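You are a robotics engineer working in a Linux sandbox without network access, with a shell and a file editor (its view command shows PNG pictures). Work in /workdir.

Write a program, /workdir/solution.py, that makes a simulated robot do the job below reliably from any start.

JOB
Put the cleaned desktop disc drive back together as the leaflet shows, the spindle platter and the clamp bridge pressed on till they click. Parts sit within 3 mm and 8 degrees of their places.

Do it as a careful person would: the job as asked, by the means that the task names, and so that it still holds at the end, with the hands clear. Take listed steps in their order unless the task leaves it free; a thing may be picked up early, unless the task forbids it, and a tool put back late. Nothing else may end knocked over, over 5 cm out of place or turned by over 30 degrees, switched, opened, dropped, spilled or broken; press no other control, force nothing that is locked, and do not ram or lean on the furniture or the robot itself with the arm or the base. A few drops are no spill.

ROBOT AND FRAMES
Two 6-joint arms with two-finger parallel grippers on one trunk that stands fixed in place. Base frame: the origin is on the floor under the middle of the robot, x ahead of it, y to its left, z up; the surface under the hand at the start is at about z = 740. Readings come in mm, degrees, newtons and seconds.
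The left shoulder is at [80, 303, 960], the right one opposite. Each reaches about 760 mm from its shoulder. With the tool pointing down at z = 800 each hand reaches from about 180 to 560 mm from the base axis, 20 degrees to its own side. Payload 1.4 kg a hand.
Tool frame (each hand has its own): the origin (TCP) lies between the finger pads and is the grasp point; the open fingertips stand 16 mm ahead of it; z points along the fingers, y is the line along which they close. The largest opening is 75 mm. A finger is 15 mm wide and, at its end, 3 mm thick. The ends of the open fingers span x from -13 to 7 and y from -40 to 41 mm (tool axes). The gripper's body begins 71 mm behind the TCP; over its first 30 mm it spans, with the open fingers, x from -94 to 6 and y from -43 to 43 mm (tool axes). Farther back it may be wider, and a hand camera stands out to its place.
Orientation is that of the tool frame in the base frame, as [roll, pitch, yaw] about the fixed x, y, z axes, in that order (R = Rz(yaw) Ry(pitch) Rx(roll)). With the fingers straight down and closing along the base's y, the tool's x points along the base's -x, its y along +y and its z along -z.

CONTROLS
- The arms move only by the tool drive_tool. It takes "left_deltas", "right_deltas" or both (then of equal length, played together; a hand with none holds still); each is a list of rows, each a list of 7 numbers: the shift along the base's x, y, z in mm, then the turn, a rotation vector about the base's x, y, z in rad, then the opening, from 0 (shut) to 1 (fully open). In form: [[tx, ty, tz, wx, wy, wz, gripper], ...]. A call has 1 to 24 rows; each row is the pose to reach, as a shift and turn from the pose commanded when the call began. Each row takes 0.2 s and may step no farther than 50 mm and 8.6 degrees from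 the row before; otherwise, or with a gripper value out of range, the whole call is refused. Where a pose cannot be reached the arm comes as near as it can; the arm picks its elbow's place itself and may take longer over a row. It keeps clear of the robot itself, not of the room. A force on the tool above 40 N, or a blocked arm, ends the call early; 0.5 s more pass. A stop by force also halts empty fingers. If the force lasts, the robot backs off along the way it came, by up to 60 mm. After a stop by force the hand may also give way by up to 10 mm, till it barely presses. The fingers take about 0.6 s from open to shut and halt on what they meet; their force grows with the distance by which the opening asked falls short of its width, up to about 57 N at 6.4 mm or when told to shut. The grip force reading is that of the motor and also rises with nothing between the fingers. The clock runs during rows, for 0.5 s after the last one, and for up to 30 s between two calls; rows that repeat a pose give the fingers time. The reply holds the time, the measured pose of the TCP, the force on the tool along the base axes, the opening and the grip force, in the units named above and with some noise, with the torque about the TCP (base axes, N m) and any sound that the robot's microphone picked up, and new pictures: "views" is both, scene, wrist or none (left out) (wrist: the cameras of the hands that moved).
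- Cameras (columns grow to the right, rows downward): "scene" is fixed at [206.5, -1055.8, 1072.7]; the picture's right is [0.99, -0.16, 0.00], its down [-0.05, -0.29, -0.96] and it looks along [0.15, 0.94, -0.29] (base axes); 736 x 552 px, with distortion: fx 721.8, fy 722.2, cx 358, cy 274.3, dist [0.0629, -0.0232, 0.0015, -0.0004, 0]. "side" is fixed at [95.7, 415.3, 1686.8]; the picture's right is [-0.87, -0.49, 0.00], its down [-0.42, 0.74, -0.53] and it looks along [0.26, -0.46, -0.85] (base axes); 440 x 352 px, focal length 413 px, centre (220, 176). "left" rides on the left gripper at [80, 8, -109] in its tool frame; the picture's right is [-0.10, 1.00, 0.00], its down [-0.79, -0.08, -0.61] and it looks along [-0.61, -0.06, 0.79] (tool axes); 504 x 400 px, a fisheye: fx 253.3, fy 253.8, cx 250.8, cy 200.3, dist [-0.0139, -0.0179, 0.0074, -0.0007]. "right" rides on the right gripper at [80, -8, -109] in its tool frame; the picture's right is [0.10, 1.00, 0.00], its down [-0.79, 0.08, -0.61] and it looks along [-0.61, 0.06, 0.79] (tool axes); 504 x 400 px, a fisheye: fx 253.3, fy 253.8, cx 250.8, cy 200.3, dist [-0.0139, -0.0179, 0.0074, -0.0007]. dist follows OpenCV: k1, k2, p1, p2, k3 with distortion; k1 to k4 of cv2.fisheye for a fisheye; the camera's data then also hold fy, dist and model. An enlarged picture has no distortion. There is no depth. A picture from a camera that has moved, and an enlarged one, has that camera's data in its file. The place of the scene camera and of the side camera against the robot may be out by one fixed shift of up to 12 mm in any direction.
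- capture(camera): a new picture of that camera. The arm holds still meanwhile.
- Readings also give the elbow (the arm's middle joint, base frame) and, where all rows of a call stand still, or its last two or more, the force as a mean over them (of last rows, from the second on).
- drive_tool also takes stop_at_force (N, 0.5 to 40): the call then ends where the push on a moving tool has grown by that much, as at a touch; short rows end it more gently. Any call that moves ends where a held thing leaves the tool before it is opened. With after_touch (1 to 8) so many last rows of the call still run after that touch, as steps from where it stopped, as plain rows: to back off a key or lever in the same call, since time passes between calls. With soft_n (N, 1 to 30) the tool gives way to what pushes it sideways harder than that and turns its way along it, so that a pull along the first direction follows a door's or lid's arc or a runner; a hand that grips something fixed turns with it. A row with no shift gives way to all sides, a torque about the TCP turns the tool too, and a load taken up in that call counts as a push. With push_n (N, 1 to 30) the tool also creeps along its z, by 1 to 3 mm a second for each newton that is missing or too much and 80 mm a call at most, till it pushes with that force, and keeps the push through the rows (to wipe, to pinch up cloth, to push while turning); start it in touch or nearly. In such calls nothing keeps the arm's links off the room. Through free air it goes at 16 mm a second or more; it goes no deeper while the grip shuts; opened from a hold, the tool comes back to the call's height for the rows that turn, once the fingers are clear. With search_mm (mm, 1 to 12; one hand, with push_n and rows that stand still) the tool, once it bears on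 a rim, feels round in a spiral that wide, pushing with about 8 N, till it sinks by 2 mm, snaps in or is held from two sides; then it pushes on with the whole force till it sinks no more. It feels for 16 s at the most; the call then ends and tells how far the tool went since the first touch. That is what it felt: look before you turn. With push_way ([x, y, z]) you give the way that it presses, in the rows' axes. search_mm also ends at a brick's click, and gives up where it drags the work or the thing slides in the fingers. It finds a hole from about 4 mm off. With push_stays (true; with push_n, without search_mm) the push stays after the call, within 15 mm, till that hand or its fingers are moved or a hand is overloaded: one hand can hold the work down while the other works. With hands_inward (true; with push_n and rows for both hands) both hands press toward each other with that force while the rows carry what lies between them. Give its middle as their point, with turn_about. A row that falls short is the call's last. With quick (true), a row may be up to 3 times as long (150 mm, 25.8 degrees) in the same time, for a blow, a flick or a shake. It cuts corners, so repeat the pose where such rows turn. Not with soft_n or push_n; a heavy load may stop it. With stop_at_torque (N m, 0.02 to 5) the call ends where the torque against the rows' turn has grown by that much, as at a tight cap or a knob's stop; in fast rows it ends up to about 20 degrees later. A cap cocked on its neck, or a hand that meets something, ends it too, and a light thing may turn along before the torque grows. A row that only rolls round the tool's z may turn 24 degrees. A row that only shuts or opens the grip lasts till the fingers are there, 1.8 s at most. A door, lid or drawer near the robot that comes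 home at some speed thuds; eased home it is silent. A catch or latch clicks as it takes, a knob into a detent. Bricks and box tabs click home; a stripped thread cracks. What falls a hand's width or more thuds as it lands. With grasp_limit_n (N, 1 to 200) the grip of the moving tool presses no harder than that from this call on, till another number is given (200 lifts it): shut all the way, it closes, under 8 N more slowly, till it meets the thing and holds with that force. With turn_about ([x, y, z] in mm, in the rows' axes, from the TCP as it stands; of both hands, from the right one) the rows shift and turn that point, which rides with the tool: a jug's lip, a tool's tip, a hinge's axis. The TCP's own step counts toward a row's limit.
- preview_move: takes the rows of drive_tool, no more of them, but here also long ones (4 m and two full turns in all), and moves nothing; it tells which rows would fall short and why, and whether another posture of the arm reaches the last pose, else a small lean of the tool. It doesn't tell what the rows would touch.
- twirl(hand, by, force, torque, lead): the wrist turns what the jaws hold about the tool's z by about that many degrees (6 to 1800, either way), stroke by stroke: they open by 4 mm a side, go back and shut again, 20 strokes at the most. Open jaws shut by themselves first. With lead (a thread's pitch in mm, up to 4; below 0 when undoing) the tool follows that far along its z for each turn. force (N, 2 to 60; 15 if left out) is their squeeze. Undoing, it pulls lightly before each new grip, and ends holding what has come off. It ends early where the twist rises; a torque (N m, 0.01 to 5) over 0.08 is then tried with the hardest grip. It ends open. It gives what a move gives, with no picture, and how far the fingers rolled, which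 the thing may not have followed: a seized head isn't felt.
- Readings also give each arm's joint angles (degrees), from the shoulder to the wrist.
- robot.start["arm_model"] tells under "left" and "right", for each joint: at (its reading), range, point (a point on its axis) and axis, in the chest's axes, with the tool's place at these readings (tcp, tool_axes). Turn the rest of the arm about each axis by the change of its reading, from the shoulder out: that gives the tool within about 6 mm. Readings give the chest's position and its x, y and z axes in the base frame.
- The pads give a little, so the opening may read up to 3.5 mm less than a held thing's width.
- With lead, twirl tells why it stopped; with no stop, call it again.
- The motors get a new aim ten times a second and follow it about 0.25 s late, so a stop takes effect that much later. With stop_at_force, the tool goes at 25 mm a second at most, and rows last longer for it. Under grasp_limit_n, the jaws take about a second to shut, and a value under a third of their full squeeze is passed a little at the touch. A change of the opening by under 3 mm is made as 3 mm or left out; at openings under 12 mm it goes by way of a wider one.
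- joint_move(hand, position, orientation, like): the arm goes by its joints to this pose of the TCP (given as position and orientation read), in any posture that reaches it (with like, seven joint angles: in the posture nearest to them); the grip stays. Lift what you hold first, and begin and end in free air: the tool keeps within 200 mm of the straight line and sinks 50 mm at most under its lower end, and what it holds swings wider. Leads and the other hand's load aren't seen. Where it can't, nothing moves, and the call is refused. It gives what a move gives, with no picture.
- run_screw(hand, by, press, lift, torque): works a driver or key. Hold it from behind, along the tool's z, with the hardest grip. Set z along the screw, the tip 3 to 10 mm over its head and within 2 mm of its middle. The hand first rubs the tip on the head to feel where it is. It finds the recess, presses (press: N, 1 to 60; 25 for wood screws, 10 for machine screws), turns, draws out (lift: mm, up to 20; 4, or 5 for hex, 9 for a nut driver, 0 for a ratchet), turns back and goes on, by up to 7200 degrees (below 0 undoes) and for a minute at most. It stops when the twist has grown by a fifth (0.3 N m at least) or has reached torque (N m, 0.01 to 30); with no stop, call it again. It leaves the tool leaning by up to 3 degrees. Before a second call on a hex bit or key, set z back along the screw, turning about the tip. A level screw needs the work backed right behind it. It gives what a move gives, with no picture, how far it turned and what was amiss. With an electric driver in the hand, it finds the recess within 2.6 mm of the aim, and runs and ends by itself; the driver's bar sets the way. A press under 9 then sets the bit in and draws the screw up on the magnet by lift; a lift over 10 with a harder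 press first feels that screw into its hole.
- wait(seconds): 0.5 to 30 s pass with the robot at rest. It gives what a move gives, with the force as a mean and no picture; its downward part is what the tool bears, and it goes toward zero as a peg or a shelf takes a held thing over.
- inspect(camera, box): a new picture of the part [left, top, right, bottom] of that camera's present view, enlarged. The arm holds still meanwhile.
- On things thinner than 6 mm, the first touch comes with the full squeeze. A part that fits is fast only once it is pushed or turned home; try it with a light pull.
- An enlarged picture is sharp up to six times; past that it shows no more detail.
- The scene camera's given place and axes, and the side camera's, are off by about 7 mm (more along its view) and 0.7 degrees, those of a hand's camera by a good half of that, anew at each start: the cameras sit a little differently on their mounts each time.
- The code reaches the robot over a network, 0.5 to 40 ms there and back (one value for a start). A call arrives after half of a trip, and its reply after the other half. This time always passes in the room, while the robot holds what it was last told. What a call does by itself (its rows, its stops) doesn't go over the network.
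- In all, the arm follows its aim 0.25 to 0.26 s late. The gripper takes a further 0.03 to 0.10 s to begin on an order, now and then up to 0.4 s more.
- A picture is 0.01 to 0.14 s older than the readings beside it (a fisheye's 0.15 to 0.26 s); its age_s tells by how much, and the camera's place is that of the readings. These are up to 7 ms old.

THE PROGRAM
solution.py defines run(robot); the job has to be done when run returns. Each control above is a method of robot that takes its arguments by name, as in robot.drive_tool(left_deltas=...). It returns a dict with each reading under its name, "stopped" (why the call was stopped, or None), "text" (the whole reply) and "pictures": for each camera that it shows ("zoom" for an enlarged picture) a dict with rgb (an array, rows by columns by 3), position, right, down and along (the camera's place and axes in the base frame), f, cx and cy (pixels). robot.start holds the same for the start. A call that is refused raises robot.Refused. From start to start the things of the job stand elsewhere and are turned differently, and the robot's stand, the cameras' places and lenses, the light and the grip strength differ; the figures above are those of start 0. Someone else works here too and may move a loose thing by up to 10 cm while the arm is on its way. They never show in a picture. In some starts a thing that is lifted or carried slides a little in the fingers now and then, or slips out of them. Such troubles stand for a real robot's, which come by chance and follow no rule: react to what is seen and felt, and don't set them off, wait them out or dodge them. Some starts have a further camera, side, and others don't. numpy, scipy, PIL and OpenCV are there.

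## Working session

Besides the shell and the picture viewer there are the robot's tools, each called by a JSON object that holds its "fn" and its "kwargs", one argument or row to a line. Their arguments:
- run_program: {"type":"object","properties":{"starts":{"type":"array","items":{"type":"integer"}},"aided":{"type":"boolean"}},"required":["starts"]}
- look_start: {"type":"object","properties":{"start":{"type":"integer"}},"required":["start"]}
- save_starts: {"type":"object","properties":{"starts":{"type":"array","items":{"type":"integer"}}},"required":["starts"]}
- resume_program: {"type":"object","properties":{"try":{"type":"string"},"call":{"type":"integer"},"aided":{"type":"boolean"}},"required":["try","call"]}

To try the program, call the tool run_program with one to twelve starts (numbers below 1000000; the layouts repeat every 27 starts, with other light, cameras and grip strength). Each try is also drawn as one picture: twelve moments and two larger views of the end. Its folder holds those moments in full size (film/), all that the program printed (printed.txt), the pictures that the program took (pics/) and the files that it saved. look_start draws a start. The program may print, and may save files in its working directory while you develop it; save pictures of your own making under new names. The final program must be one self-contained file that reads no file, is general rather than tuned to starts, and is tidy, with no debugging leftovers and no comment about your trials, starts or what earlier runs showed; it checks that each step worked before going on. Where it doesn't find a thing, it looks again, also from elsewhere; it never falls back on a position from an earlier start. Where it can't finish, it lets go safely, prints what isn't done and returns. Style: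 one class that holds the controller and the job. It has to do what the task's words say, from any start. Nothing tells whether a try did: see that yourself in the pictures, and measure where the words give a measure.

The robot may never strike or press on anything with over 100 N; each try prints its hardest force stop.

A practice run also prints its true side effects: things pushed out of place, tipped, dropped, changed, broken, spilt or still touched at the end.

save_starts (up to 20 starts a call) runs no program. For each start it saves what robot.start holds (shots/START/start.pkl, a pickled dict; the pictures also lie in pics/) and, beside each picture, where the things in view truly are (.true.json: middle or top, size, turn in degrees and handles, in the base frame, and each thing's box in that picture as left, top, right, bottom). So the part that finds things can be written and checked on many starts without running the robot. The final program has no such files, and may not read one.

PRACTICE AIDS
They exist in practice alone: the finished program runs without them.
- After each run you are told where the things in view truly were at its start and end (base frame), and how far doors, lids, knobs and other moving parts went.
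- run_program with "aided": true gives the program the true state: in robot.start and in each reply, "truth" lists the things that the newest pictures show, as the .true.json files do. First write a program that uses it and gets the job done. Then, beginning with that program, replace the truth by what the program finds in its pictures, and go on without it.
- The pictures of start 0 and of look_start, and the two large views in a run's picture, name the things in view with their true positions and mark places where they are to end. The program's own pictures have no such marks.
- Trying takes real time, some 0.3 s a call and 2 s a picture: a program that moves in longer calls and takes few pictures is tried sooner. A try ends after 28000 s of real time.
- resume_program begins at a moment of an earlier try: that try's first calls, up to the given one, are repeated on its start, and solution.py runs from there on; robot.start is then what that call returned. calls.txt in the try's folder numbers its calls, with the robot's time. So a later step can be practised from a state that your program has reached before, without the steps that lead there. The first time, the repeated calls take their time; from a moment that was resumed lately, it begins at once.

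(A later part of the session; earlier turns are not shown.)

```bash
cd /workdir && cp -r src src_old_10 && cat src/f_core.py src/g_move.py src/h_find.py
```

```text
# ---------------------------------------------------------------- the controller

UP = np.array([0.0, 0.0, 1.0])
ON_TABLE = spread((2, 2, 0.3), (0.3, 0.3, 2))
SLID, NUDGED = spread(2.5, 5), spread(0.5, 0.4)
PADS = pose((0, 0, 12))
ANYWHERE = spread((500, 500, 0), (0, 0, 90))
MAP_CELL, SURE_MATCH, LEAST_SHOWN = 4, 0.8, 0.4
# Where a part is aimed, try by try, in mm outwards from the arm and across.
FEELERS = np.array([(0, 0, 0), (0, 0, 0), (-1.4, 0, 0), (0, 1.4, 0), (0, -1.4, 0), (1.4, 0, 0), (-2.2, 1.4, 0), (-2.2, -1.4, 0)])
EXTRA_MOVE, FAR_FETCHED, FAIR_OUTLOOK = 2, 4, 12
# The tool's x, z and tilt for a view of the bench, and the x that is then in the middle of it.
NEAR_VIEW, FAR_VIEW = (345, 950, 0, 340), (490, 975, 26, 620)


class Thing(Record):
    __eq__, __ne__, __hash__ = object.__eq__, object.__ne__, object.__hash__


class Setback(Exception):
    """A step did not go as it should."""


class DriveAssembly:
    """Finds the parts, keeps an estimate of them and of the arms' errors, and builds the drive."""

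    def __init__(self, robot):
        self.robot, self.reply = robot, robot.start
        self.kinds = {kind.name: kind for kind in drive_parts()}
        self.doubt = np.zeros((0, 0))
        self.arms = [self.new_arm('left', 1), self.new_arm('right', -1)]
        self.things = [self.new_thing(kind) for kind in self.kinds.values() for _ in kind.seats or 'a']
        self.chassis = self.things[0]
        self.bases = {thing.kind.name: thing for thing in self.things}
        self.steps = [Record(kind=kind, base=self.bases[kind.base], seat=seat, part=None)
                      for kind in self.kinds.values() for seat in kind.seats]
        self.random = np.random.default_rng(0)
        self.shots, self.asides, self.sited, self.clicked = [], itertools.cycle((0, -70, 60)), False, False
        self.bare = np.zeros(bench_points(MAP_CELL, 0).shape[:2], bool)
        self.tall = np.zeros(self.bare.shape)
        self.rehearse()

    # ------------------------------------------------------------ the estimate

    def new_block(self, covariance):
        self.doubt = block_diag(self.doubt, covariance)
        return np.arange(len(self.doubt) - len(covariance), len(self.doubt))

    def new_arm(self, hand, side):
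        start = self.robot.start
        links = links_of(start['arm_model'][hand], np.array(start['chest position']))
        tool, lens = read_tool(start, hand), start['pictures'][hand]
        joints = backward(links, tool)[0]
        return Record(hand=hand, side=side, links=links, lens=lens, mount=inverse(tool) @ camera_place(lens),
                      errors=np.zeros(len(ARM_DOUBTS)), block=self.new_block(first_doubt(links, joints)),
                      joints=joints, motors=joints, aim=joints, looked_from=joints, opening=75.0,
                      width=start[hand + '_grip_width'], load=None, hold=None, berth=0)

    def new_thing(self, kind):
        thing = Thing(kind=None, pose=np.eye(4), holder=None, block=self.new_block(ANYWHERE), step=None,
                      lost=True, match=0, touched=False)
        self.recast(thing, kind)
        return thing

    def recast(self, thing, kind):
        """Take a thing to be of this kind from now on, upright or fallen."""
        if thing.kind is not kind:
            thing.kind, thing.body, thing.tried = kind, kind.body, np.zeros((2, len(kind.grasps)))

    def forget(self, thing):
        self.recast(thing, self.kinds[thing.kind.name])
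        thing.lost = True

    def present(self, *but):
        """The things whose places are known, apart from these and what rides on them."""
        def counts(item):
            return not isinstance(item, Thing) or not item.lost and item not in but and counts(item.holder)
        return [thing for thing in self.things if counts(thing)]

    def reset(self, thing, holder, place, covariance):
        """Start a thing's estimate afresh at a place in the base frame, riding on holder."""
        thing.holder, thing.pose = holder, inverse(self.where(holder)) @ place
        self.doubt[thing.block, :] = self.doubt[:, thing.block] = 0
        self.loosen(thing, covariance)

    def attach(self, thing, holder):
        """Let a thing ride on another holder from now on, keeping what is known of its place."""
        place = self.where(thing)
        change = adjoint(inverse(place)) @ (self.influence(thing) - self.influence(holder))
        thing.holder, thing.pose = holder, inverse(self.where(holder)) @ place
        self.doubt[thing.block, :] = change @ self.doubt
        self.doubt[:, thing.block] = self.doubt @ change.T

    def loosen(self, thing, covariance):
        """Add to the doubt about a thing's pose, apart from a spin that would not show."""
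        shows = np.r_[1, 1, 1, 1 - thing.kind.spin]
        self.doubt[np.ix_(thing.block, thing.block)] += covariance * np.outer(shows, shows)

    def where(self, item):
        """The pose of an arm's tool or of a thing in the base frame."""
        if item is None:
            return np.eye(4)
        if hasattr(item, 'hand'):
            return tool_at(item, item.joints)
        return self.where(item.holder) @ item.pose

    def camera(self, arm, joints=None):
        return nudged(tool_at(arm, arm.joints if joints is None else joints) @ arm.mount, arm.errors[MOUNT])

    def influence(self, item):
        """How each number of the estimate moves an item, as steps in the base frame."""
        steps = np.zeros((6, len(self.doubt)))
        if hasattr(item, 'hand'):
            tool = self.where(item)
            changed = [tool_at(item, item.joints, item.errors + 1e-4 * way) for way in np.eye(len(item.errors))]
            steps[:, item.block] = adjoint(tool) @ np.array([step_between(tool, c) for c in changed]).T / 1e-4
        elif item is not None:
            steps = self.influence(item.holder)
            steps[:, item.block] += adjoint(self.where(item))
        return steps

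    def sighting(self, arm, item):
        """An item's pose in an arm's camera, and how each number of the estimate changes it."""
        camera, place = self.camera(arm), self.where(item)
        steps = self.influence(item) - self.influence(arm)
        steps[:, arm.block[MOUNT]] -= adjoint(camera)
        return inverse(camera) @ place, adjoint(inverse(place)) @ steps

    def surprise(self, arm, item, found):
        """By how many standard deviations a fit differs from what was expected."""
        expected, slope = self.sighting(arm, item)
        information = found.information + 1e-4 * np.eye(6)
        miss = step_between(expected, found.place) + np.linalg.solve(information, found.pull)
        return np.sqrt(miss @ np.linalg.solve(slope @ self.doubt @ slope.T + found.bias + np.linalg.inv(information), miss))

    def absorb(self, arm, item, found):
        """Correct the estimate by a fit (an iterated Kalman step)."""
        damping = np.linalg.inv(np.eye(6) + found.information @ found.bias)
        information, pull = damping @ found.information, damping @ found.pull
        done = np.zeros(len(self.doubt))
        for last in (False, True):
            expected, slope = self.sighting(arm, item)
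            gain = self.doubt @ slope.T @ np.linalg.inv(np.eye(6) + information @ slope @ self.doubt @ slope.T)
            step = gain @ (information @ (step_between(expected, found.place) + slope @ done) + pull) - done
            if last:
                self.doubt -= gain @ information @ slope @ self.doubt
            carry = self.correct(step)
            done, self.doubt = carry @ (done + step), carry @ (self.doubt + self.doubt.T) @ carry.T / 2

    def correct(self, step):
        """Shift the estimate by a step; gives the matrix that carries errors over into the things' new axes."""
        carry = np.eye(len(step))
        for arm in self.arms:
            arm.errors += step[arm.block]
        for thing in self.things:
            change = nudged(np.eye(4), step[thing.block])
            thing.pose = thing.pose @ change
            carry[np.ix_(thing.block, thing.block)] = adjoint(inverse(change))
        return carry

    def forget_play(self, arm):
        """The play in an arm is another after each move."""
        travel = joint_travel(arm.joints, arm.looked_from)
        keep = np.exp(-travel / 40) * (1 - 0.02 * min(1.0, travel))
        play = arm.block[PLAY]
        arm.errors[PLAY] *= keep
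        self.doubt[play, :] *= keep
        self.doubt[:, play] *= keep
        self.doubt[play, play] += (1 - keep ** 2) * ARM_DOUBTS[PLAY] ** 2
        arm.looked_from = arm.joints

    # ------------------------------------------------------------ looking

    def zoom(self, arm, box):
        picture = self.robot.inspect(camera=arm.hand, box=[int(v) for v in box])['pictures']['zoom']
        self.forget_play(arm)
        return view_of(picture)

    def zoom_on(self, arm, points, border=8):
        """An enlarged picture that shows these points of the base frame."""
        size = np.array(arm.lens['rgb'].shape[1::-1])
        pixels = np.clip(fisheye_pixels(arm.lens, apply(inverse(self.camera(arm)), points)), 0, size)
        half = np.clip(np.ptp(pixels, axis=0).max() / 2 + border, 32, 125)
        middle = np.clip((pixels.min(0) + pixels.max(0)) / 2, half, size - half)
        return self.zoom(arm, np.r_[middle - half, middle + half])

    def scene_for(self, arm, but):
        """Everything known, apart from one item, as models in an arm's camera."""
        back = inverse(self.camera(arm))
        scene = [(thing.body, back @ self.where(thing)) for thing in self.present() if thing is not but]
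        return scene + [(gripper_model(arm.width), back @ self.where(arm))] * (but is not arm)

    def fit_item(self, arm, view, item, extra=0, change=np.eye(4), share=1.0):
        """Fit an item's model to a picture; None if it does not show there."""
        body = gripper_model(arm.width) if item is arm else item.body
        expected, slope = self.sighting(arm, item)
        covariance = 1.5 * slope @ self.doubt @ slope.T + spread(0.7, 0.5) + extra
        found = fit(view, body, expected @ change, covariance, self.scene_for(arm, item))
        return found if found and found.match > share * (0.72 if item is arm else item.kind.match) else None

    def look(self, arm, thing, upset=ON_TABLE):
        """Take a close look at a thing that may have been upset by so much; tells whether it showed."""
        self.forget_play(arm)
        expected, slope = self.sighting(arm, thing)
        unsure = np.sqrt(np.linalg.eigvalsh((slope @ self.doubt @ slope.T + upset)[:3, :3])[-1])
        border = 6 + 2 * unsure / np.linalg.norm(expected[:3, 3]) * arm.lens['f']
        found = self.fit_item(arm, self.zoom_on(arm, apply(self.where(thing), thing.body.points), border), thing, upset)
        if found:
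            if self.surprise(arm, thing, found) > 4.5:
                self.loosen(thing, upset)
            self.absorb(arm, thing, found)
        return bool(found)

    def look_at_fingers(self, arm):
        tips = apply(self.where(arm), [(0, side * (arm.width / 2 + 8), z) for side in (-1, 1) for z in (16, -25)])
        found = self.fit_item(arm, self.zoom_on(arm, tips, 15), arm)
        if found:
            self.absorb(arm, arm, found)
        return bool(found)

    # ------------------------------------------------------------ moving

    def send(self, arm, readings, passing=(), **options):
        """Drive through tool poses as the arm reads them; tells whether the call ran to its end."""
        origin = forward(arm.links, arm.aim)
        rows = [[*(step[:3, 3] - origin[:3, 3]).tolist(), *rotation_vector(step[:3, :3] @ origin[:3, :3].T).tolist(),
                 arm.opening / 75] for step in readings]
        self.reply = self.robot.drive_tool(**{arm.hand + '_deltas': rows}, **options)
        whole = not self.reply['stopped'] and 'out of reach' not in self.reply['text']
        for motors in [*passing, backward(arm.links, read_tool(self.reply, arm.hand))[0]]:
            follow(arm, motors)
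        arm.aim = backward(arm.links, readings[-1])[0] if whole else arm.motors
        arm.width = self.reply[arm.hand + '_grip_width']
        arm.berth += 8 * ("robot's body" in self.reply['text'])
        self.clicked |= 'snap' in self.reply['text']
        if arm.load and 'left the tool' in self.reply['text']:
            thing = arm.load
            self.let_go(arm, None, SLID)
            self.lose(thing, 'has slipped out of the fingers')
        return whole

    def go(self, arm, tools, pace=35, hold=2, touching=False):
        """Drive the tool through true poses; in free air, learn how far the arm sags from its aim."""
        path, spare = joints_for(arm, np.array(paced([self.where(arm), *tools], pace, 7)))
        motors, aims = aims_along(arm, np.clip(path, *arm.links.limits.T))
        trust = 1 - 0.65 * np.exp(-joint_travel(arm.joints, path[-1]) / 12)
        readings = paced(forward(arm.links, np.vstack([arm.aim, aims])), 48, 8.4)
        readings += readings[-1:] * (hold + 18 * (hold > 1 and spare[-1] < RESTLESS))
        for first in range(0, len(readings), 24):
            if not self.send(arm, readings[first:first + 24], () if touching else motors[:-1]):
                if touching:
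                    return
                raise Setback(f"the {arm.hand} arm was stopped ({self.reply['stopped'] or 'out of reach'})")
        if not touching:
            arm.aim = arm.aim + trust * (arm.motors - motors[-1])

    def bear(self, arm, rest, force):
        """Press the held thing straight down with a force, by aiming the soft joints past their angles at rest."""
        heights = (forward(arm.links, rest + 1e-4 * np.eye(7, 6)) @ arm.load.pose)[:, 2, 3]
        aim = rest - force * (heights[:6] - heights[6]) / 1e-4 / STIFFNESS
        readings = paced(forward(arm.links, np.array([arm.aim, aim])), 30, 5)
        return self.send(arm, readings + readings[-1:] * 2)

    def set_fingers(self, arm, opening, force=200):
        arm.opening = float(np.clip(opening, 0, 75))
        self.send(arm, [forward(arm.links, arm.aim)] * 3, grasp_limit_n=force)

    def settle(self, arm, target, tolerance):
        """Correct the tool's place until it is within a tolerance sideways."""
        for attempt in range(7):
            miss = target[:3, 3] - self.where(arm)[:3, 3]
            if np.hypot(*miss[:2]) < tolerance * (1 + 0.15 * attempt) and abs(miss[2]) < 1.5:
                break
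            self.go(arm, [target], pace=8, hold=1)

    def rise(self, arm, height, pace=10):
        self.go(arm, [shifted(self.where(arm), UP * height)], pace=pace)

    def gaps(self, points, margin, but=()):
        """How far points are above the table and all that stands on it."""
        gaps = points[..., 2] - TABLE_Z - cell_values(self.tall, (points[..., :2] - BENCH_LOW) / MAP_CELL)
        low, high = points.reshape(-1, 3).min(0), points.reshape(-1, 3).max(0)
        for thing in self.present(*but):
            place, reach = self.where(thing), thing.kind.body.radius + margin + 5
            if np.all((place[:2, 3] > low[:2] - reach) & (place[:2, 3] < high[:2] + reach)):
                gaps = np.minimum(gaps, gaps_over(thing.kind.reliefs, place, points, margin))
        return gaps

    def travel(self, arm, target, margin=18):
        """Rise, cross over everything in between and come down at the target."""
        goal = np.clip(joints_for(arm, target)[0], *arm.links.limits.T)
        tools = tool_at(arm, np.linspace(arm.joints, goal, int(joint_travel(goal, arm.joints) / 1.5) + 2))
        points = gripper_points(round(max(arm.width, arm.opening)))
        if arm.load:
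            points = np.vstack([points, apply(arm.load.pose, outline(arm.load.kind.body, 1e3 * UP, 8)[0])])
        swept = points @ tools[:, :3, :3].transpose(0, 2, 1) + tools[:, None, :3, 3]
        levels = tools[:, 2, 3] + margin - self.gaps(swept, WIDE, [arm.load]).min(1)
        levels[[0, -1]] = np.maximum(levels[[0, -1]], tools[[0, -1], 2, 3])
        tools[:, 2, 3] = np.minimum(np.maximum.accumulate(levels), np.maximum.accumulate(levels[::-1])[::-1])
        self.go(arm, [*thinned(tools), target])

    def park(self, arm):
        """Move an arm up to its own side, out of the other's way."""
        place = pose((290, arm.side * 400, 960), yaw=arm.side * 15) @ DOWNWARD
        if np.linalg.norm(step_between(self.where(arm), place)[:3]) > 40:
            self.travel(arm, place, margin=40)

    def call_on(self, arm):
        self.park(self.arms[arm.side > 0])

    # ------------------------------------------------------------ finding the parts

    def lookouts(self):
        """The arms and tool poses from which the bench is searched next, with the middle of each view."""
        aside = next(self.asides)
        return [Record(arm=arm, middle=np.array([ahead, arm.side * y + aside]),
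                       tool=pose((0, arm.side * y + aside, 0)) @ leaning(x, z, tilt))
                for arm in self.arms
                for (x, z, tilt, ahead), y in ((NEAR_VIEW, 130), (FAR_VIEW, 130), (FAR_VIEW, 400), (NEAR_VIEW, 400))]

    def hidden(self, arm):
        """Where the gripper and its load fill an arm's wide picture."""
        rays, tool = fisheye_rays(arm.lens, 4), inverse(self.camera(arm)) @ self.where(arm)
        scene = [(gripper_model(arm.width), tool)] + ([(arm.load.kind.body, tool @ arm.load.pose)] if arm.load else [])
        covered = (cast(scene, rays.reshape(-1, 3))[2] >= 0).reshape(rays.shape[:2])
        return np.kron(ndimage.binary_dilation(covered, iterations=3), np.ones((4, 4), bool))

    def assembly(self, thing):
        """A thing and all that rides on it, as models in its own frame."""
        return [(thing.kind.body, np.eye(4))] + [(body, rider.pose @ place) for rider in self.things
                                                 if rider.holder is thing for body, place in self.assembly(rider)]

    def scan(self, lookout, kinds):
        """Take a wide picture from a lookout, and a close look at whatever in it may be a part of these kinds."""
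        arm = lookout.arm
        self.call_on(arm)
        self.travel(arm, lookout.tool, margin=60)
        layers = classify(self.robot.capture(camera=arm.hand)['pictures'][arm.hand]['rgb'])
        layers[self.hidden(arm)] = False
        self.shots.append(Record(arm=arm, joints=arm.joints, layers=layers[..., [TABLE, REDDISH]]))
        for kind in sorted(kinds, key=lambda kind: -kind.body.radius):
            loose = [thing for thing in self.things if thing.kind is kind and thing.holder is None]
            if loose:
                camera = self.camera(arm)
                spots = spot(layers, arm.lens, camera, kind, self.assembly(loose[0]))
                guesses = [inverse(camera) @ each.place for each in sorted(spots, key=lambda each: -each.score)]
                for guess in [g for g in guesses if not self.screened(arm, apply(g, kind.body.centre), loose)][:len(loose) + 1]:
                    self.examine(arm, loose, guess)

    def screened(self, arm, point, but):
        """Whether a known thing lies between an arm's camera and a point in its frame."""
        back = inverse(self.camera(arm))
        scene = [(thing.kind.body, back @ self.where(thing)) for thing in self.present(*but)]
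        return cast(scene, unit(point)[None])[0][0] < np.linalg.norm(point) + 8

    def examine(self, arm, candidates, guess):
        """Look closely at a place in an arm's camera where one of these like things seems to be."""
        def distance(thing):
            expected, slope = self.sighting(arm, thing)
            miss = step_between(expected, guess)[:3]
            return miss @ np.linalg.solve((slope @ self.doubt @ slope.T + vague)[:3, :3], miss)

        kind = candidates[0].kind
        vague = spread(2 + kind.body.radius / 20, (3, 3, 5)) + depth_doubt(guess, 0.035)
        known = min((thing for thing in candidates if not thing.lost and distance(thing) < 16), key=distance, default=None)
        thing = known or min(candidates, key=lambda thing: -1 if thing.lost else thing.match)
        if not (known or thing.lost or thing.match < SURE_MATCH):
            return
        view = self.zoom_on(arm, apply(self.camera(arm) @ guess, kind.body.points), 12)
        if known:
            expected, slope = self.sighting(arm, thing)
            guesses = [pose(guess[:3, 3], expected[:3, :3])]
            vague[3:, 3:] = (1.5 * slope @ self.doubt @ slope.T + spread(0, 0.5))[3:, 3:]
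        else:
            guesses = [guess @ pose(yaw=yaw) for yaw in (range(0, 360 // len(kind.turns), 90) if kind.turns else [0])]
        found = best_of(self.fits_from(arm, view, thing, guesses, vague))
        self.note(arm, view, thing, found)
        if found and found.match > max(kind.match, 0.65):
            self.enter(arm, thing, found)

    def fits_from(self, arm, view, thing, guesses, doubt):
        """Fits of a thing, upright or else fallen, from guesses at its pose in an arm's camera."""
        def fit_from(kind, guess, doubt):
            riders = [(body, guess @ place) for body, place in self.assembly(thing)[1:]]
            found = fit(view, kind.body, guess, doubt, around + riders)
            whole = found and expected_edges(view, kind.body, found.place, riders, margin=1000).weight.sum()
            return [Record(**vars(found), kind=kind)] if found and found.support > LEAST_SHOWN * whole else []

        back = inverse(self.camera(arm))
        around = [(other.kind.body, back @ self.where(other)) for other in self.present(thing)]
        around.append((gripper_model(arm.width), back @ self.where(arm)))
        fits = [each for guess in guesses for each in fit_from(thing.kind, guess, doubt)]
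        if thing.kind.fallen and thing.lost and all(each.match < SURE_MATCH for each in fits):
            fits += [each for guess in guesses for yaw in range(0, 180, 30)
                     for each in fit_from(thing.kind.fallen, guess @ pose(yaw=yaw), doubt + spread(0, (0, 0, 9)))]
        return fits

    def enter(self, arm, thing, found):
        """Take a fit from afar into the estimate; if it contradicts a poorer one, it replaces that."""
        poor = 1 + 3 * (found.match < 0.9) * (thing.kind.slant > 1)
        found.bias = found.bias + poor ** 2 * (spread(0.5, 0.7) + depth_doubt(found.place, 0.007))
        if thing.lost or self.surprise(arm, thing, found) > 7:
            if not thing.lost and found.match < thing.match:
                return
            self.recast(thing, found.kind)
            self.reset(thing, None, levelled(self.camera(arm) @ found.place, TABLE_Z + thing.kind.rest),
                       ANYWHERE + thing.kind.lie)
            thing.lost, thing.match = False, 0
        thing.match = max(thing.match, found.match)
        self.absorb(arm, thing, found)

    def note(self, arm, view, thing, found):
        pass

    def footprint(self, thing, margin):
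        """The cells of the bench's map that a thing covers."""
        return gaps_over(thing.kind.reliefs, self.where(thing), bench_points(MAP_CELL, TABLE_Z - 100), margin) < 0

    def map_bench(self):
        """Work out where the table is bare, or would be without the parts, and where something tall may stand."""
        points = bench_points(MAP_CELL, TABLE_Z)
        seen = np.max([from_above(shot.layers, shot.arm.lens, self.camera(shot.arm, shot.joints), points)
                       for shot in self.shots], axis=0)
        pink = ndimage.binary_opening(seen[..., 1] > 0.5, round_mask(5))
        self.bare |= seen[..., 0] > 0.9
        low = self.bare | ndimage.binary_dilation(pink, iterations=3)
        for thing in self.present():
            if thing.holder is None:
                covered = self.footprint(thing, WIDE)
                low |= covered
                if thing.pose[2, 3] < TABLE_Z + 2 and tilt_of(thing.pose) < 2:
                    self.bare |= covered & ~pink
        unknown = ndimage.binary_opening(~low & (points[..., 0] > 520), round_mask(5))
        self.tall = ndimage.maximum_filter(np.minimum(1.8 * MAP_CELL * np.cumsum(unknown, axis=0), 280), 3)

    def survey(self):
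        """Look over the whole bench afresh with both hands, and once more from other places if a part is missing."""
        for thing in self.things[1:]:
            if thing.holder is None:
                self.forget(thing)
        for again in (False, True):
            for lookout in self.lookouts():
                if not again or any(thing.lost for thing in self.things):
                    self.scan(lookout, self.kinds.values())
                    self.look_at_fingers(lookout.arm)
        self.map_bench()

    def search(self, thing):
        """Look over the bench for a lost thing, from its last place outwards; tells whether it was found."""
        last = self.where(thing)[:2, 3]
        for lookout in sorted(self.lookouts(), key=lambda lookout: np.linalg.norm((lookout.middle - last) * [1, 0.5])):
            if thing.lost:
                self.scan(lookout, [thing.kind])
        self.map_bench()
        return not thing.lost

    def search_nearby(self, thing):
        """Look down from up to three sides on the place where a thing went missing; tells whether it was found."""
        above = np.r_[self.where(thing)[:2, 3], TABLE_Z + 110 + thing.kind.body.radius / 2]
        for yaw in (0, 70, -70):
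            lookouts = [Record(arm=arm, tool=pose(above, yaw=yaw) @ leaning(-1.5 * tilt, 0, tilt))
                        for tilt in TILTS[1:] for arm in self.arms]
            costs = [posture_cost(each.arm, each.tool) + each.tool[2, 2] * 8 for each in lookouts]
            if thing.lost and np.isfinite(min(costs)):
                self.scan(lookouts[np.argmin(costs)], [thing.kind])
                if thing.lost:
                    self.comb(lookouts[np.argmin(costs)].arm, thing)
        return not thing.lost

    def lying_at(self, thing, place):
        """A thing's pose if it lay level at a place, on the table or on what stands there."""
        place = levelled(place, TABLE_Z)
        points = apply(place, (thing.kind.body.points[:, None] * np.outer([0.3, 0.7], [1, 1, 0])).reshape(-1, 3))
        return shifted(place, -UP * np.percentile(self.gaps(points, TIGHT, [thing]), 35))

    def comb(self, arm, thing):
        """Try a thing's model all around its last place, where it may have fallen on something."""
        kind, last, camera = thing.kind, self.where(thing), self.camera(arm)
        pitch = 5 + 0.5 * kind.body.radius
        steps = np.arange(-round(55 / pitch), round(55 / pitch) + 1) * pitch
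        places = np.array([self.lying_at(thing, shifted(last, (x, y, 0)) @ pose(yaw=yaw)) for x in steps for y in steps
                           for yaw in ((-25, 0, 25) if kind.turns else [0]) if np.hypot(x, y) < 58 + pitch / 2])
        view = self.zoom_on(arm, np.vstack([apply(place, kind.body.points) for place in places]))
        twins = [self.where(other) for other in self.present() if other.kind.name == kind.name]
        fits = self.fits_from(arm, view, thing, inverse(camera) @ places, spread((0.3 * pitch, 0.3 * pitch, 5), (8, 8, 7)))
        found = best_of(each for each in fits if each.support > 25 and all(
            np.linalg.norm((camera @ each.place - twin)[:2, 3]) > kind.body.radius for twin in twins))
        self.note(arm, view, thing, found)
        if found and found.match > max(kind.match, 0.65):
            self.recast(thing, found.kind)
            place = self.lying_at(thing, camera @ found.place)
            in_drive = gaps_over(self.chassis.kind.reliefs, self.where(self.chassis), place[:3, 3], WIDE) < 100
            for lie in (spread((0, 0, 0.7), (1, 1, 0)), spread((0, 0, 8), (15, 15, 0))):
                self.reset(thing, self.chassis if in_drive and thing is not self.chassis else None, place, ANYWHERE + lie)
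                if self.surprise(arm, thing, found) < 3.5:
                    break
            self.absorb(arm, thing, found)
            thing.lost = False
```

```bash
cd /workdir && cat src/i_plan.py src/j_handle.py
```

```text
    # ------------------------------------------------------------ planning

    def posture_costs(self, kind, places, lifts=(0, HOVER)):
        """The cost of each arm's grasps of a kind at each of these places, clearance aside."""
        tools = np.asarray(places)[..., None, :, :] @ np.array([grasp.tool for grasp in kind.grasps])
        costs = [np.max([posture_cost(arm, pose(UP * lift) @ tools) for lift in lifts], 0) for arm in self.arms]
        return np.stack(costs, -2) + [grasp.cost / 2 for grasp in kind.grasps]

    def room_costs(self, thing, place, but=()):
        """What its surroundings at a place add to each grasp of a thing; infinite where there is no room."""
        points = apply(place, np.array([grasp.points for grasp in thing.kind.grasps]))
        tight, roomy = (self.gaps(points, margin, [thing, *but]).min(1) for margin in (TIGHT, ROOMY))
        unseen = (points[..., 2] < TABLE_Z + 15) & ~cell_values(self.bare, (points[..., :2] - BENCH_LOW) / MAP_CELL)
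        return np.where(tight < -0.5, np.inf, 0.8 * (roomy < -0.5) + 1.5 * unseen.any(1))

    def grasp_costs(self, thing, place=None, but=()):
        """The cost of each arm's grasps of a thing at a place, or of going on with the grasp that holds it now."""
        if place is None and hasattr(thing.holder, 'hand'):
            return np.array([[0 if arm.load is thing and arm.hold is grasp else np.inf for grasp in thing.kind.grasps]
                             for arm in self.arms])
        place = self.where(thing) if place is None else place
        return self.posture_costs(thing.kind, place) + self.room_costs(thing, place, but) + thing.tried

    def rehearse(self):
        """Build the drive in thought, to learn where each seat lies and which grasps have room there."""
        self.chassis.pose, self.chassis.lost = pose((*BENCH_HIGH / 2, TABLE_Z + 20)), False
        for step, thing in zip(self.steps, self.things[1:]):
            thing.holder, thing.pose, thing.lost = step.base, step.seat, False
            step.places = [inverse(self.chassis.pose) @ self.where(thing) @ pose(yaw=turn) for turn in thing.kind.turns or [0]]
            step.room = self.room_costs(thing, self.where(thing))
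            step.strain = np.array([(grasp.tilt / 25) ** 2 * (1 + thing.kind.clicks) + thing.kind.clicks * (grasp.lever / 28) ** 4
                                    for grasp in thing.kind.grasps])
        for thing in self.things:
            thing.holder, thing.lost = None, True

    def free_places(self, thing, but=(), reserved=False):
        """Poses at which a thing could stand on the bare table within easy reach."""
        taken = ndimage.binary_dilation(~self.bare, iterations=2) | reserved
        for other in self.present(thing, *but):
            taken |= self.footprint(other, WIDE)
        body, spots = thing.kind.body, np.mgrid[290:579:18, -528:529:22].reshape(2, -1).T
        floor = np.stack(np.meshgrid(*(np.linspace(body.low[i], body.high[i], 2 + int(body.radius / 4)) for i in (0, 1))), -1)
        places = []
        for yaw in range(0, 360, 20) if thing.kind.turns else [0]:
            cells = (spots[:, None] + floor.reshape(-1, 2) @ pose(yaw=yaw)[:2, :2].T - BENCH_LOW) / MAP_CELL
            places += [pose((*spot, TABLE_Z), yaw=yaw) for spot in spots[~cell_values(taken, cells).any(1)]]
        return self.random.permutation(np.reshape(places, (-1, 4, 4)))[:500]

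    def transfer(self, thing, taking, giving, goal):
        """The cheapest choice of an arm and a hold, given the grasps' costs where a thing is and at its goal."""
        kind = thing.kind
        costs = holds(kind, taking) + holds(kind, giving)
        arm, hold = np.unravel_index(costs.argmin(), costs.shape)
        take, give = (kind.grasps[kind.families[hold][each[arm, kind.families[hold]].argmin()]] for each in (taking, giving))
        return Record(thing=thing, arm=self.arms[arm], take=take, give=give, goal=goal, cost=costs.min(),
                      step=None, raked=None)

    def stopover(self, thing, taking, onward, goal, limit=np.inf, reserved=False):
        """The best transfer to a free place from which the thing can go on to a goal at the costs onward."""
        kind, best = thing.kind, Record(cost=limit)
        if taking.min() + onward.min() + EXTRA_MOVE < limit:
            places, ends = self.free_places(thing, reserved=reserved), np.array([self.where(thing), goal])[:, :2, 3]
            legs = np.linalg.norm(places[:, None, :2, 3] - ends, axis=2).sum(1) - np.linalg.norm(ends[1] - ends[0])
            detours, rough = EXTRA_MOVE + legs / 600, holds(kind, self.posture_costs(kind, places, [0]))
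            bounds = detours + sum((rough + holds(kind, costs)).min((1, 2)) for costs in (taking, onward))
            for rank, index in enumerate(np.argsort(bounds)[:150]):
                if bounds[index] < best.cost and (rank < 25 or np.isinf(best.cost)):
                    there = self.grasp_costs(thing, places[index])
                    move = self.transfer(thing, taking, there, places[index])
                    move.cost += self.transfer(thing, there, onward, goal).cost + detours[index]
                    best = min(best, move, key=lambda move: move.cost)
        return best if best.cost < limit else None

    def set_aside(self, thing, reserved):
        """A transfer that takes a thing off the reserved cells of the bench."""
        taking = self.grasp_costs(thing)
        return self.stopover(thing, taking, np.zeros(taking.shape), self.where(thing), reserved=reserved)

    def make_room(self, thing):
        """A transfer of a neighbour that may be keeping the gripper from a thing, or None."""
        def distance(points):
            return np.linalg.norm(points[..., :2] - self.where(thing)[:2, 3], axis=-1) - thing.kind.body.radius

        def promise(other):
            freed = np.where(blocked, self.grasp_costs(thing, but=[other]), np.inf)
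            return freed.min() + other.kind.body.radius / 40, distance(other.pose[:3, 3]) - other.kind.body.radius

        blocked, reserved = np.isinf(self.grasp_costs(thing)), distance(bench_points(MAP_CELL, 0)) < 120
        others = [other for other in self.present(thing) if other.holder is None and other is not thing.holder
                  and (self.footprint(other, TIGHT) & reserved).any()]
        return next(filter(None, (self.set_aside(other, reserved) for other in sorted(others, key=promise))), None)

    def righting_move(self, thing):
        """The next transfer towards standing a fallen thing up, by a wide swing of the tool about its closing line."""
        tilts = np.array([grasp.tilt if grasp.width > 12 else np.nan for grasp in thing.kind.grasps])
        early, late = (np.where([fitting] * 2, 0, np.inf) for fitting in (tilts < 0, tilts > 45))
        taking = self.grasp_costs(thing)
        if np.isinf(taking + early).all():
            return self.stopover(thing, taking, early, self.where(thing))
        moves = []
        for place in self.free_places(thing)[:150]:
            costs = (taking + early)[:, :, None] + (self.grasp_costs(thing, place) + late)[:, None, :]
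            arm, take, give = np.unravel_index(costs.argmin(), costs.shape)
            moves.append(Record(thing=thing, arm=self.arms[arm], take=thing.kind.grasps[take], goal=place,
                                give=thing.kind.grasps[give], cost=costs.min(), step=None, raked=None))
        return min((move for move in moves if np.isfinite(move.cost)), key=lambda move: move.cost, default=None)

    def route(self, thing, goals, giving, reserved=False):
        """The first transfer on a thing's cheapest way to one of the goals, or None."""
        taking = self.grasp_costs(thing)
        direct = min((self.transfer(thing, taking, *pair) for pair in zip(giving, goals)), key=lambda move: move.cost)
        detour = self.stopover(thing, taking, np.min(giving, 0), goals[0], direct.cost, reserved)
        return detour or (direct if np.isfinite(direct.cost) else None)

    def outlook(self, sites):
        """What the steps that are left would cost with the chassis at each of these sites."""
        total = np.zeros(len(sites))
        steps = [step for step in self.steps if not step.part]
        for step, thing in zip(steps, [thing for thing in self.things[1:] if not thing.step]):
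            taking = holds(step.kind, self.grasp_costs(thing, but=[self.chassis]))
            taking = np.minimum(taking - taking.min(), EXTRA_MOVE + 1) if np.isfinite(taking).any() and not thing.lost else 0
            alive = np.isfinite(total)
            giving = self.posture_costs(step.kind, sites[alive, None] @ step.places, [0]) + step.room + step.strain
            total[alive] += (holds(step.kind, giving) + taking).min((1, 2, 3))
        return total

    def site_move(self):
        """The next transfer towards a better site for the chassis; None if it is best left where it is."""
        chassis, taking = self.chassis, self.grasp_costs(self.chassis)
        staying = self.outlook(self.where(chassis)[None])[0] - EXTRA_MOVE - len(self.assembly(chassis))
        if staying < FAIR_OUTLOOK:
            return None
        small = [thing for thing in self.present(chassis) if thing.holder is None and thing.kind.body.radius < 75]
        sites = self.free_places(chassis, small)
        rims = [apply(self.where(thing), thing.kind.body.points) * [1, 1, 0] for thing in small]
        in_way = [[thing for thing, rim in zip(small, rims) if gaps_over(chassis.kind.reliefs, site, rim, WIDE).min() < 0]
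                  for site in sites]
        rough = self.posture_costs(chassis.kind, sites, [0])
        costs = self.outlook(sites) + (EXTRA_MOVE + 1) * np.array([len(things) for things in in_way])
        costs += np.linalg.norm((sites - chassis.pose)[:, :2, 3], axis=1) / 120
        bounds = costs + np.minimum((taking + rough).min((1, 2)), taking.min() + rough.min((1, 2)) + 2 * EXTRA_MOVE)
        for _ in range(20):
            if bounds.min(initial=np.inf) >= staying:
                break
            index = bounds.argmin()
            bounds[index], site = np.inf, sites[index]
            move = self.route(chassis, [site], [self.grasp_costs(chassis, site, in_way[index])])
            if move and in_way[index]:
                blocker = max(in_way[index], key=lambda thing: thing.kind.body.radius)
                reserved = gaps_over(chassis.kind.reliefs, site, bench_points(MAP_CELL, 0), WIDE) < 0
                move = self.set_aside(blocker, ndimage.binary_dilation(reserved, iterations=4))
                bounds[[blocker in things for things in in_way]] = np.inf
            if move:
                return move
        return self.make_room(chassis) if np.isinf(taking).all() and np.isinf(staying) else None

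    def rake_move(self, thing):
        """The next transfer towards raking a thing in with the bridge, or None."""
        place, bridge = self.where(thing)[:3, 3], self.bases['bridge']
        outward = place - self.arms[int(place[1] < 0)].links.base
        lane = pose(place, yaw=np.degrees(np.arctan2(outward[1], outward[0])))
        cells = apply(inverse(lane), bench_points(MAP_CELL, TABLE_Z))
        reserved = (np.abs(cells[..., 1]) < 45) & (np.abs(cells[..., 0] + 100) < 185)
        in_way = [other for other in self.present(thing, bridge) if (self.footprint(other, TIGHT) & reserved).any()]
        if in_way:
            return self.set_aside(min(in_way, key=lambda other: self.where(other)[0, 3]), reserved)
        goals = [lane, lane @ pose(yaw=180)]
        move = self.route(bridge, goals, [self.grasp_costs(bridge, goal, [thing]) for goal in goals], reserved)
        if move and any(move.goal is goal for goal in goals):
            move.raked = thing
        return move

    def step_move(self, step):
        """The next transfer towards filling a step's seat, or None."""
        goals = [self.where(step.base) @ step.seat @ pose(yaw=turn) for turn in step.kind.turns or [0]]
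        spares = [thing for thing in self.present() if thing.kind is step.kind and not thing.step]
        for thing in sorted(spares, key=lambda thing: (not thing.holder, self.grasp_costs(thing).min())):
            move = self.route(thing, goals, [self.grasp_costs(thing, goal) + step.strain for goal in goals])
            if move and any(move.goal is goal for goal in goals):
                move.step = step
            move = move or self.make_room(thing)
            if move:
                return move
        return None

    # ------------------------------------------------------------ taking and putting down

    def lose(self, thing, why):
        self.forget(thing)
        raise Setback(f'the {thing.kind.name} {why}')

    def sight(self, arm, thing, upset=ON_TABLE):
        """Look at a thing under the hand, from higher up if need be."""
        if not self.look(arm, thing, upset):
            self.rise(arm, 45)
            if not self.look(arm, thing, upset):
                self.lose(thing, 'is not where it should be')

    def pick(self, arm, thing, grasp):
        """Take a thing up."""
        def target(height):
            return shifted(self.where(thing) @ grasp.tool, UP * height)

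        clear, arm.opening = thing.kind.body.high[2] - grasp.level + 4, grasp.opening
        self.travel(arm, target(clear + 20))
        self.sight(arm, thing)
        self.go(arm, [target(clear + 1)], pace=10)
        if not self.look(arm, thing):
            self.rise(arm, 20)
            self.sight(arm, thing)
        self.settle(arm, target(clear), 1.5)
        self.go(arm, [target(0.5)], pace=5, hold=1)
        self.settle(arm, target(0), 2)
        self.forget_play(arm)
        holder, taken_at, thing.touched = thing.holder, self.where(arm), True
        self.attach(thing, arm)
        self.loosen(thing, grasp.upset)
        if self.shut(arm, thing, grasp):
            self.rise(arm, 20, pace=6)
            if self.check_grip(arm):
                return
            self.go(arm, [taken_at], pace=5, touching=True)
        self.let_go(arm, holder, SLID)
        self.rise(arm, clear + 20)
        self.sight(arm, thing, SLID)
        raise Setback(f'the {thing.kind.name} was not gripped well')

    def shut(self, arm, thing, grasp):
        """Shut the fingers on a thing; tells whether they hold it, a soft one neither flattened nor tipped."""
        self.set_fingers(arm, 0, thing.kind.squeeze)
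        if thing.kind.soft and arm.width < grasp.width - 4.3:
            self.set_fingers(arm, grasp.opening)
            self.set_fingers(arm, 0, 0.6 * thing.kind.squeeze)
        arm.load, arm.hold = thing, grasp
        return abs(arm.width - grasp.width) < 4.5 and (
            not thing.kind.soft or self.check_grip(arm) and tilt_of(self.where(thing)) < 8)

    def check_grip(self, arm):
        """Measure how the held thing lies in the fingers, where it may slide or swivel; tells whether it showed."""
        thing = arm.load
        thing.body, pads = squashed(thing, arm.width / arm.hold.width), inverse(thing.pose) @ PADS
        slide = adjoint(pads) @ spread((1.2, 0.5, 1.2), (2, 7, 2)) @ adjoint(pads).T + spread((0, 0, 3), 0)
        view = self.zoom_on(arm, apply(self.where(thing), thing.body.points), 16)
        fits = [self.fit_item(arm, view, thing, slide, share=0.5)]
        if not fits[0] or fits[0].match < thing.kind.match + 0.05:
            fits.append(self.fit_item(arm, view, thing, share=0.5))
            fits += [self.fit_item(arm, view, thing, slide, pads @ turns_about(1, angle) @ inverse(pads))
                     for angle in np.radians([-24, -12, 12, 24])]
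        found = best_of(fits)
        if not found:
            return False
        found.bias = found.bias + thing.kind.soft * depth_doubt(found.place, 0.05)
        if self.surprise(arm, thing, found) > 3.5:
            if found.match < thing.kind.match:
                return False
            self.loosen(thing, 3 * slide)
        self.absorb(arm, thing, found)
        return True

    def tool_for(self, thing, goal, grasp):
        """Where the tool must be for the thing that it holds to be at its goal."""
        if thing.kind.turns is None:
            twist = grasp.tool[:3, :3] @ thing.pose[:3, :3]
            goal = goal @ pose(yaw=np.degrees(np.arctan2(twist[1, 0] - twist[0, 1], twist[0, 0] + twist[1, 1])))
        return goal @ inverse(thing.pose)

    def can_hold(self, arm, tool):
        """Whether a loaded arm reaches a pose of its tool, and its gripper has room there."""
        gaps = self.gaps(apply(tool, gripper_points(round(arm.width))), TIGHT, [arm.load])
        return np.isfinite(posture_cost(arm, np.array([tool, shifted(tool, UP * HOVER)]))).all() and gaps.min() > -1.5

    def let_go(self, arm, holder, upset):
        """Open the fingers a little and leave the held thing to a new holder."""
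        thing, arm.load = arm.load, None
        self.attach(thing, holder)
        self.loosen(thing, upset)
        thing.body = thing.kind.body
        self.set_fingers(arm, arm.width + 9)

    def set_down(self, arm, thing, goal, grasp):
        """Stand the held thing on the table, aslant if it is to be righted or the arm cannot level it."""
        def target(height):
            tool = self.tool_for(thing, goal, grasp)
            if righting or not self.can_hold(arm, tool):
                tool = goal @ grasp.tool
                lowest = apply(tool, np.vstack([apply(thing.pose, thing.body.points), gripper_points(round(arm.width))]))
                height += TABLE_Z - lowest[:, 2].min()
            return shifted(tool, UP * height)

        righting = grasp.tilt != arm.hold.tilt
        self.travel(arm, target(18 + thing.body.radius / 5))
        self.check_grip(arm)
        self.go(arm, [target(18), target(5)], pace=5, hold=1)
        self.go(arm, [target(-2)], pace=2.5, hold=1, touching=True)
        self.bear(arm, arm.motors, 1 + 3 * (thing is self.chassis))
        self.let_go(arm, None, 0 * ON_TABLE)
        thing.pose = levelled(thing.pose @ pose(UP * thing.body.centre), TABLE_Z)
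        if righting:
            self.recast(thing, self.kinds[thing.kind.name])
        self.doubt[thing.block[2:5], :] = self.doubt[:, thing.block[2:5]] = 0
        self.loosen(thing, ON_TABLE)
        self.rise(arm, thing.body.high[2] - grasp.level + 24)
        self.sight(arm, thing)

    def rake(self, arm, thing, goal, grasp):
        """Lay the held bridge with its hole over a thing that is out of reach, and draw the thing nearer."""
        def target(height, drawn=0):
            place = pose(self.where(thing)[:3, 3] + UP * height + inward * drawn, goal[:3, :3])
            return self.tool_for(arm.load, place, grasp)

        inward = unit((arm.links.base - goal[:3, 3]) * [1, 1, 0])
        self.travel(arm, target(45))
        if not (self.check_grip(arm) and self.can_hold(arm, target(12))):
            raise Setback('the bridge has slid in the fingers')
        self.sight(arm, thing)
        self.go(arm, [target(14)], pace=6)
        self.settle(arm, target(14), 1.5)
        self.go(arm, [target(1.5), target(1.5, 72), target(1.5, 65)], pace=4, touching=True)
        thing.pose = shifted(thing.pose, inward * 65)
        self.loosen(thing, spread((4, 4, 0), 0))
        self.rise(arm, 45, pace=5)
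        self.sight(arm, thing)

    # ------------------------------------------------------------ fitting a part

    def marks(self):
        """The chassis and the parts last fitted that tell how it is turned."""
        return [self.chassis] + [step.part for step in self.steps if step.part and step.kind.turns][-2:]

    def look_at_seat(self, arm, step, aside=0):
        """Measure the drive around a step's seat, by what shows best first; tells whether any of it showed."""
        around = apply(self.where(step.base) @ step.seat, [(x + aside, y, 5) for x in (-50, 50) for y in (-50, 50)])
        view, fits = self.zoom_on(arm, around), []
        for mark in self.marks():
            carry = adjoint(inverse(self.where(mark)) @ self.where(self.chassis))
            found = self.fit_item(arm, view, mark, carry @ ON_TABLE @ carry.T)
            if found and found.support > 35:
                fits.append((mark, found))
        fits.sort(key=lambda pair: (pair[1].support < 200 and self.surprise(arm, *pair) > 4,
                                    (0.6 - pair[1].match) * min(pair[1].support, 300)))
        for rank, (mark, found) in enumerate(fits):
            if self.surprise(arm, mark, found) > 4:
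                if found.match < SURE_MATCH or mark is self.chassis and (rank or found.support < 200):
                    continue
                self.loosen(*((mark, NUDGED) if rank else (self.chassis, ON_TABLE)))
            self.absorb(arm, mark, found)
        return bool(fits)

    def learn_seat(self, arm, step, tool):
        """Look at a seat with the empty hand, for a part so wide that it will hide most of the drive."""
        for mark in self.marks()[1:]:
            self.loosen(mark, NUDGED)
        for height in (60, 25):
            self.travel(arm, shifted(tool, UP * height))
            if not any([self.look_at_seat(arm, step, aside) for aside in (-45, 45)]):
                self.lose(self.chassis, 'is not where it should be')

    def click_home(self, arm):
        """Press the held thing down harder and harder until it clicks."""
        rest = arm.motors
        for force in range(8, 30, 3):
            if self.clicked or not self.bear(arm, rest, force):
                break

    def glide(self, arm, tool):
        """Lower the tool past a pose in short steps that are each corrected sideways, until it is 3 mm below."""
        for height in (7, 5, 3, 1.3, -0.4, -2, -3.6, -3.6, -3.6):
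            self.go(arm, [shifted(tool, UP * height)], pace=8, hold=1)
            print('  glide', self.where(arm)[:3, 3] - tool[:3, 3])
            if self.where(arm)[2, 3] < tool[2, 3] - 3:
                break

    def insert(self, arm, thing, step, turn, grasp):
        """Bring the held thing over its seat and let it down, feeling around if it does not go in."""
        def goal():
            return self.where(step.base) @ step.seat @ turn

        def target(height, aside=0):
            return shifted(self.tool_for(thing, goal(), grasp), UP * height + aside)

        def height():
            self.check_grip(arm)
            self.look_at_seat(arm, step)
            print('  offset', step_between(goal(), self.where(thing)) * [1, 1, 1, 57, 57, 57], self.reply[arm.hand + '_wrist_force'])
            return self.where(thing)[2, 3] - goal()[2, 3]

        kind, entry, self.clicked = step.kind, step.kind.entry, False
        self.travel(arm, target(entry + 16 + thing.body.radius / 5))
        if not self.look_at_seat(arm, step):
            self.lose(self.chassis, 'is not where it should be')
        for aside in FEELERS @ pose(yaw=-np.degrees(arm.joints[0]))[:3, :3].T:
            if not (self.check_grip(arm) and self.can_hold(arm, target(kind.proud - 2.5))):
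                raise Setback(f'the {kind.name} has slid in the fingers')
            lead = aside + goal()[:3, :3] @ kind.lead
            self.go(arm, [target(entry + 12, lead), target(entry + 8, lead)], pace=6)
            height()
            self.glide(arm, target(entry, lead))
            depth = entry - height()
            if -1 < depth < 2:
                self.bear(arm, arm.motors, 6)
                depth = entry - height()
            if depth > 2:
                self.go(arm, [target(entry / 3, lead / 2), target(-2)], pace=3, touching=True)
                self.bear(arm, arm.motors, 3.5)
                if kind.clicks:
                    self.click_home(arm)
                self.bear(arm, arm.motors, 1)
                if self.clicked if kind.clicks else height() < kind.proud:
                    if kind.slides:
                        self.settle(arm, target(1), 0.6)
                    return
            self.go(arm, [shifted(self.where(arm), UP * (target(entry + 12)[2, 3] - self.where(arm)[2, 3]))], pace=4)
        raise Setback(f'the {kind.name} does not go in')

    def fit_part(self, arm, thing, step, goal, grasp):
        """Fit the held thing, let go of it and check that it has clicked home or is seen in its place."""
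        turn = pose(yaw=yaw_of(inverse(self.where(step.base) @ step.seat) @ goal))
        self.insert(arm, thing, step, turn, grasp)
        self.let_go(arm, step.base, spread((1, 1, 2), 2))
        if step.kind.clicks:
            self.reset(thing, step.base, self.where(step.base) @ step.seat @ turn, NUDGED)
            step.part, thing.step = thing, step
        self.rise(arm, thing.body.high[2] - grasp.level + 22)
        self.look_at_seat(arm, step)
        if not step.part:
            self.sight(arm, thing, spread((2, 2, 4), 4))
            miss = step_between(step.seat @ turn, thing.pose)
            print('  seated', thing.kind.name, miss * [1, 1, 1, 57, 57, 57])
            shift, twist = np.linalg.norm(miss[:3]), np.degrees(np.linalg.norm(miss[3:6 if thing.kind.turns else 5]))
            if shift > (2 if thing.kind.slides else 2.8) or twist > 6:
                raise Setback(f'the {thing.kind.name} does not sit in its place')
            step.part, thing.step = thing, step
```

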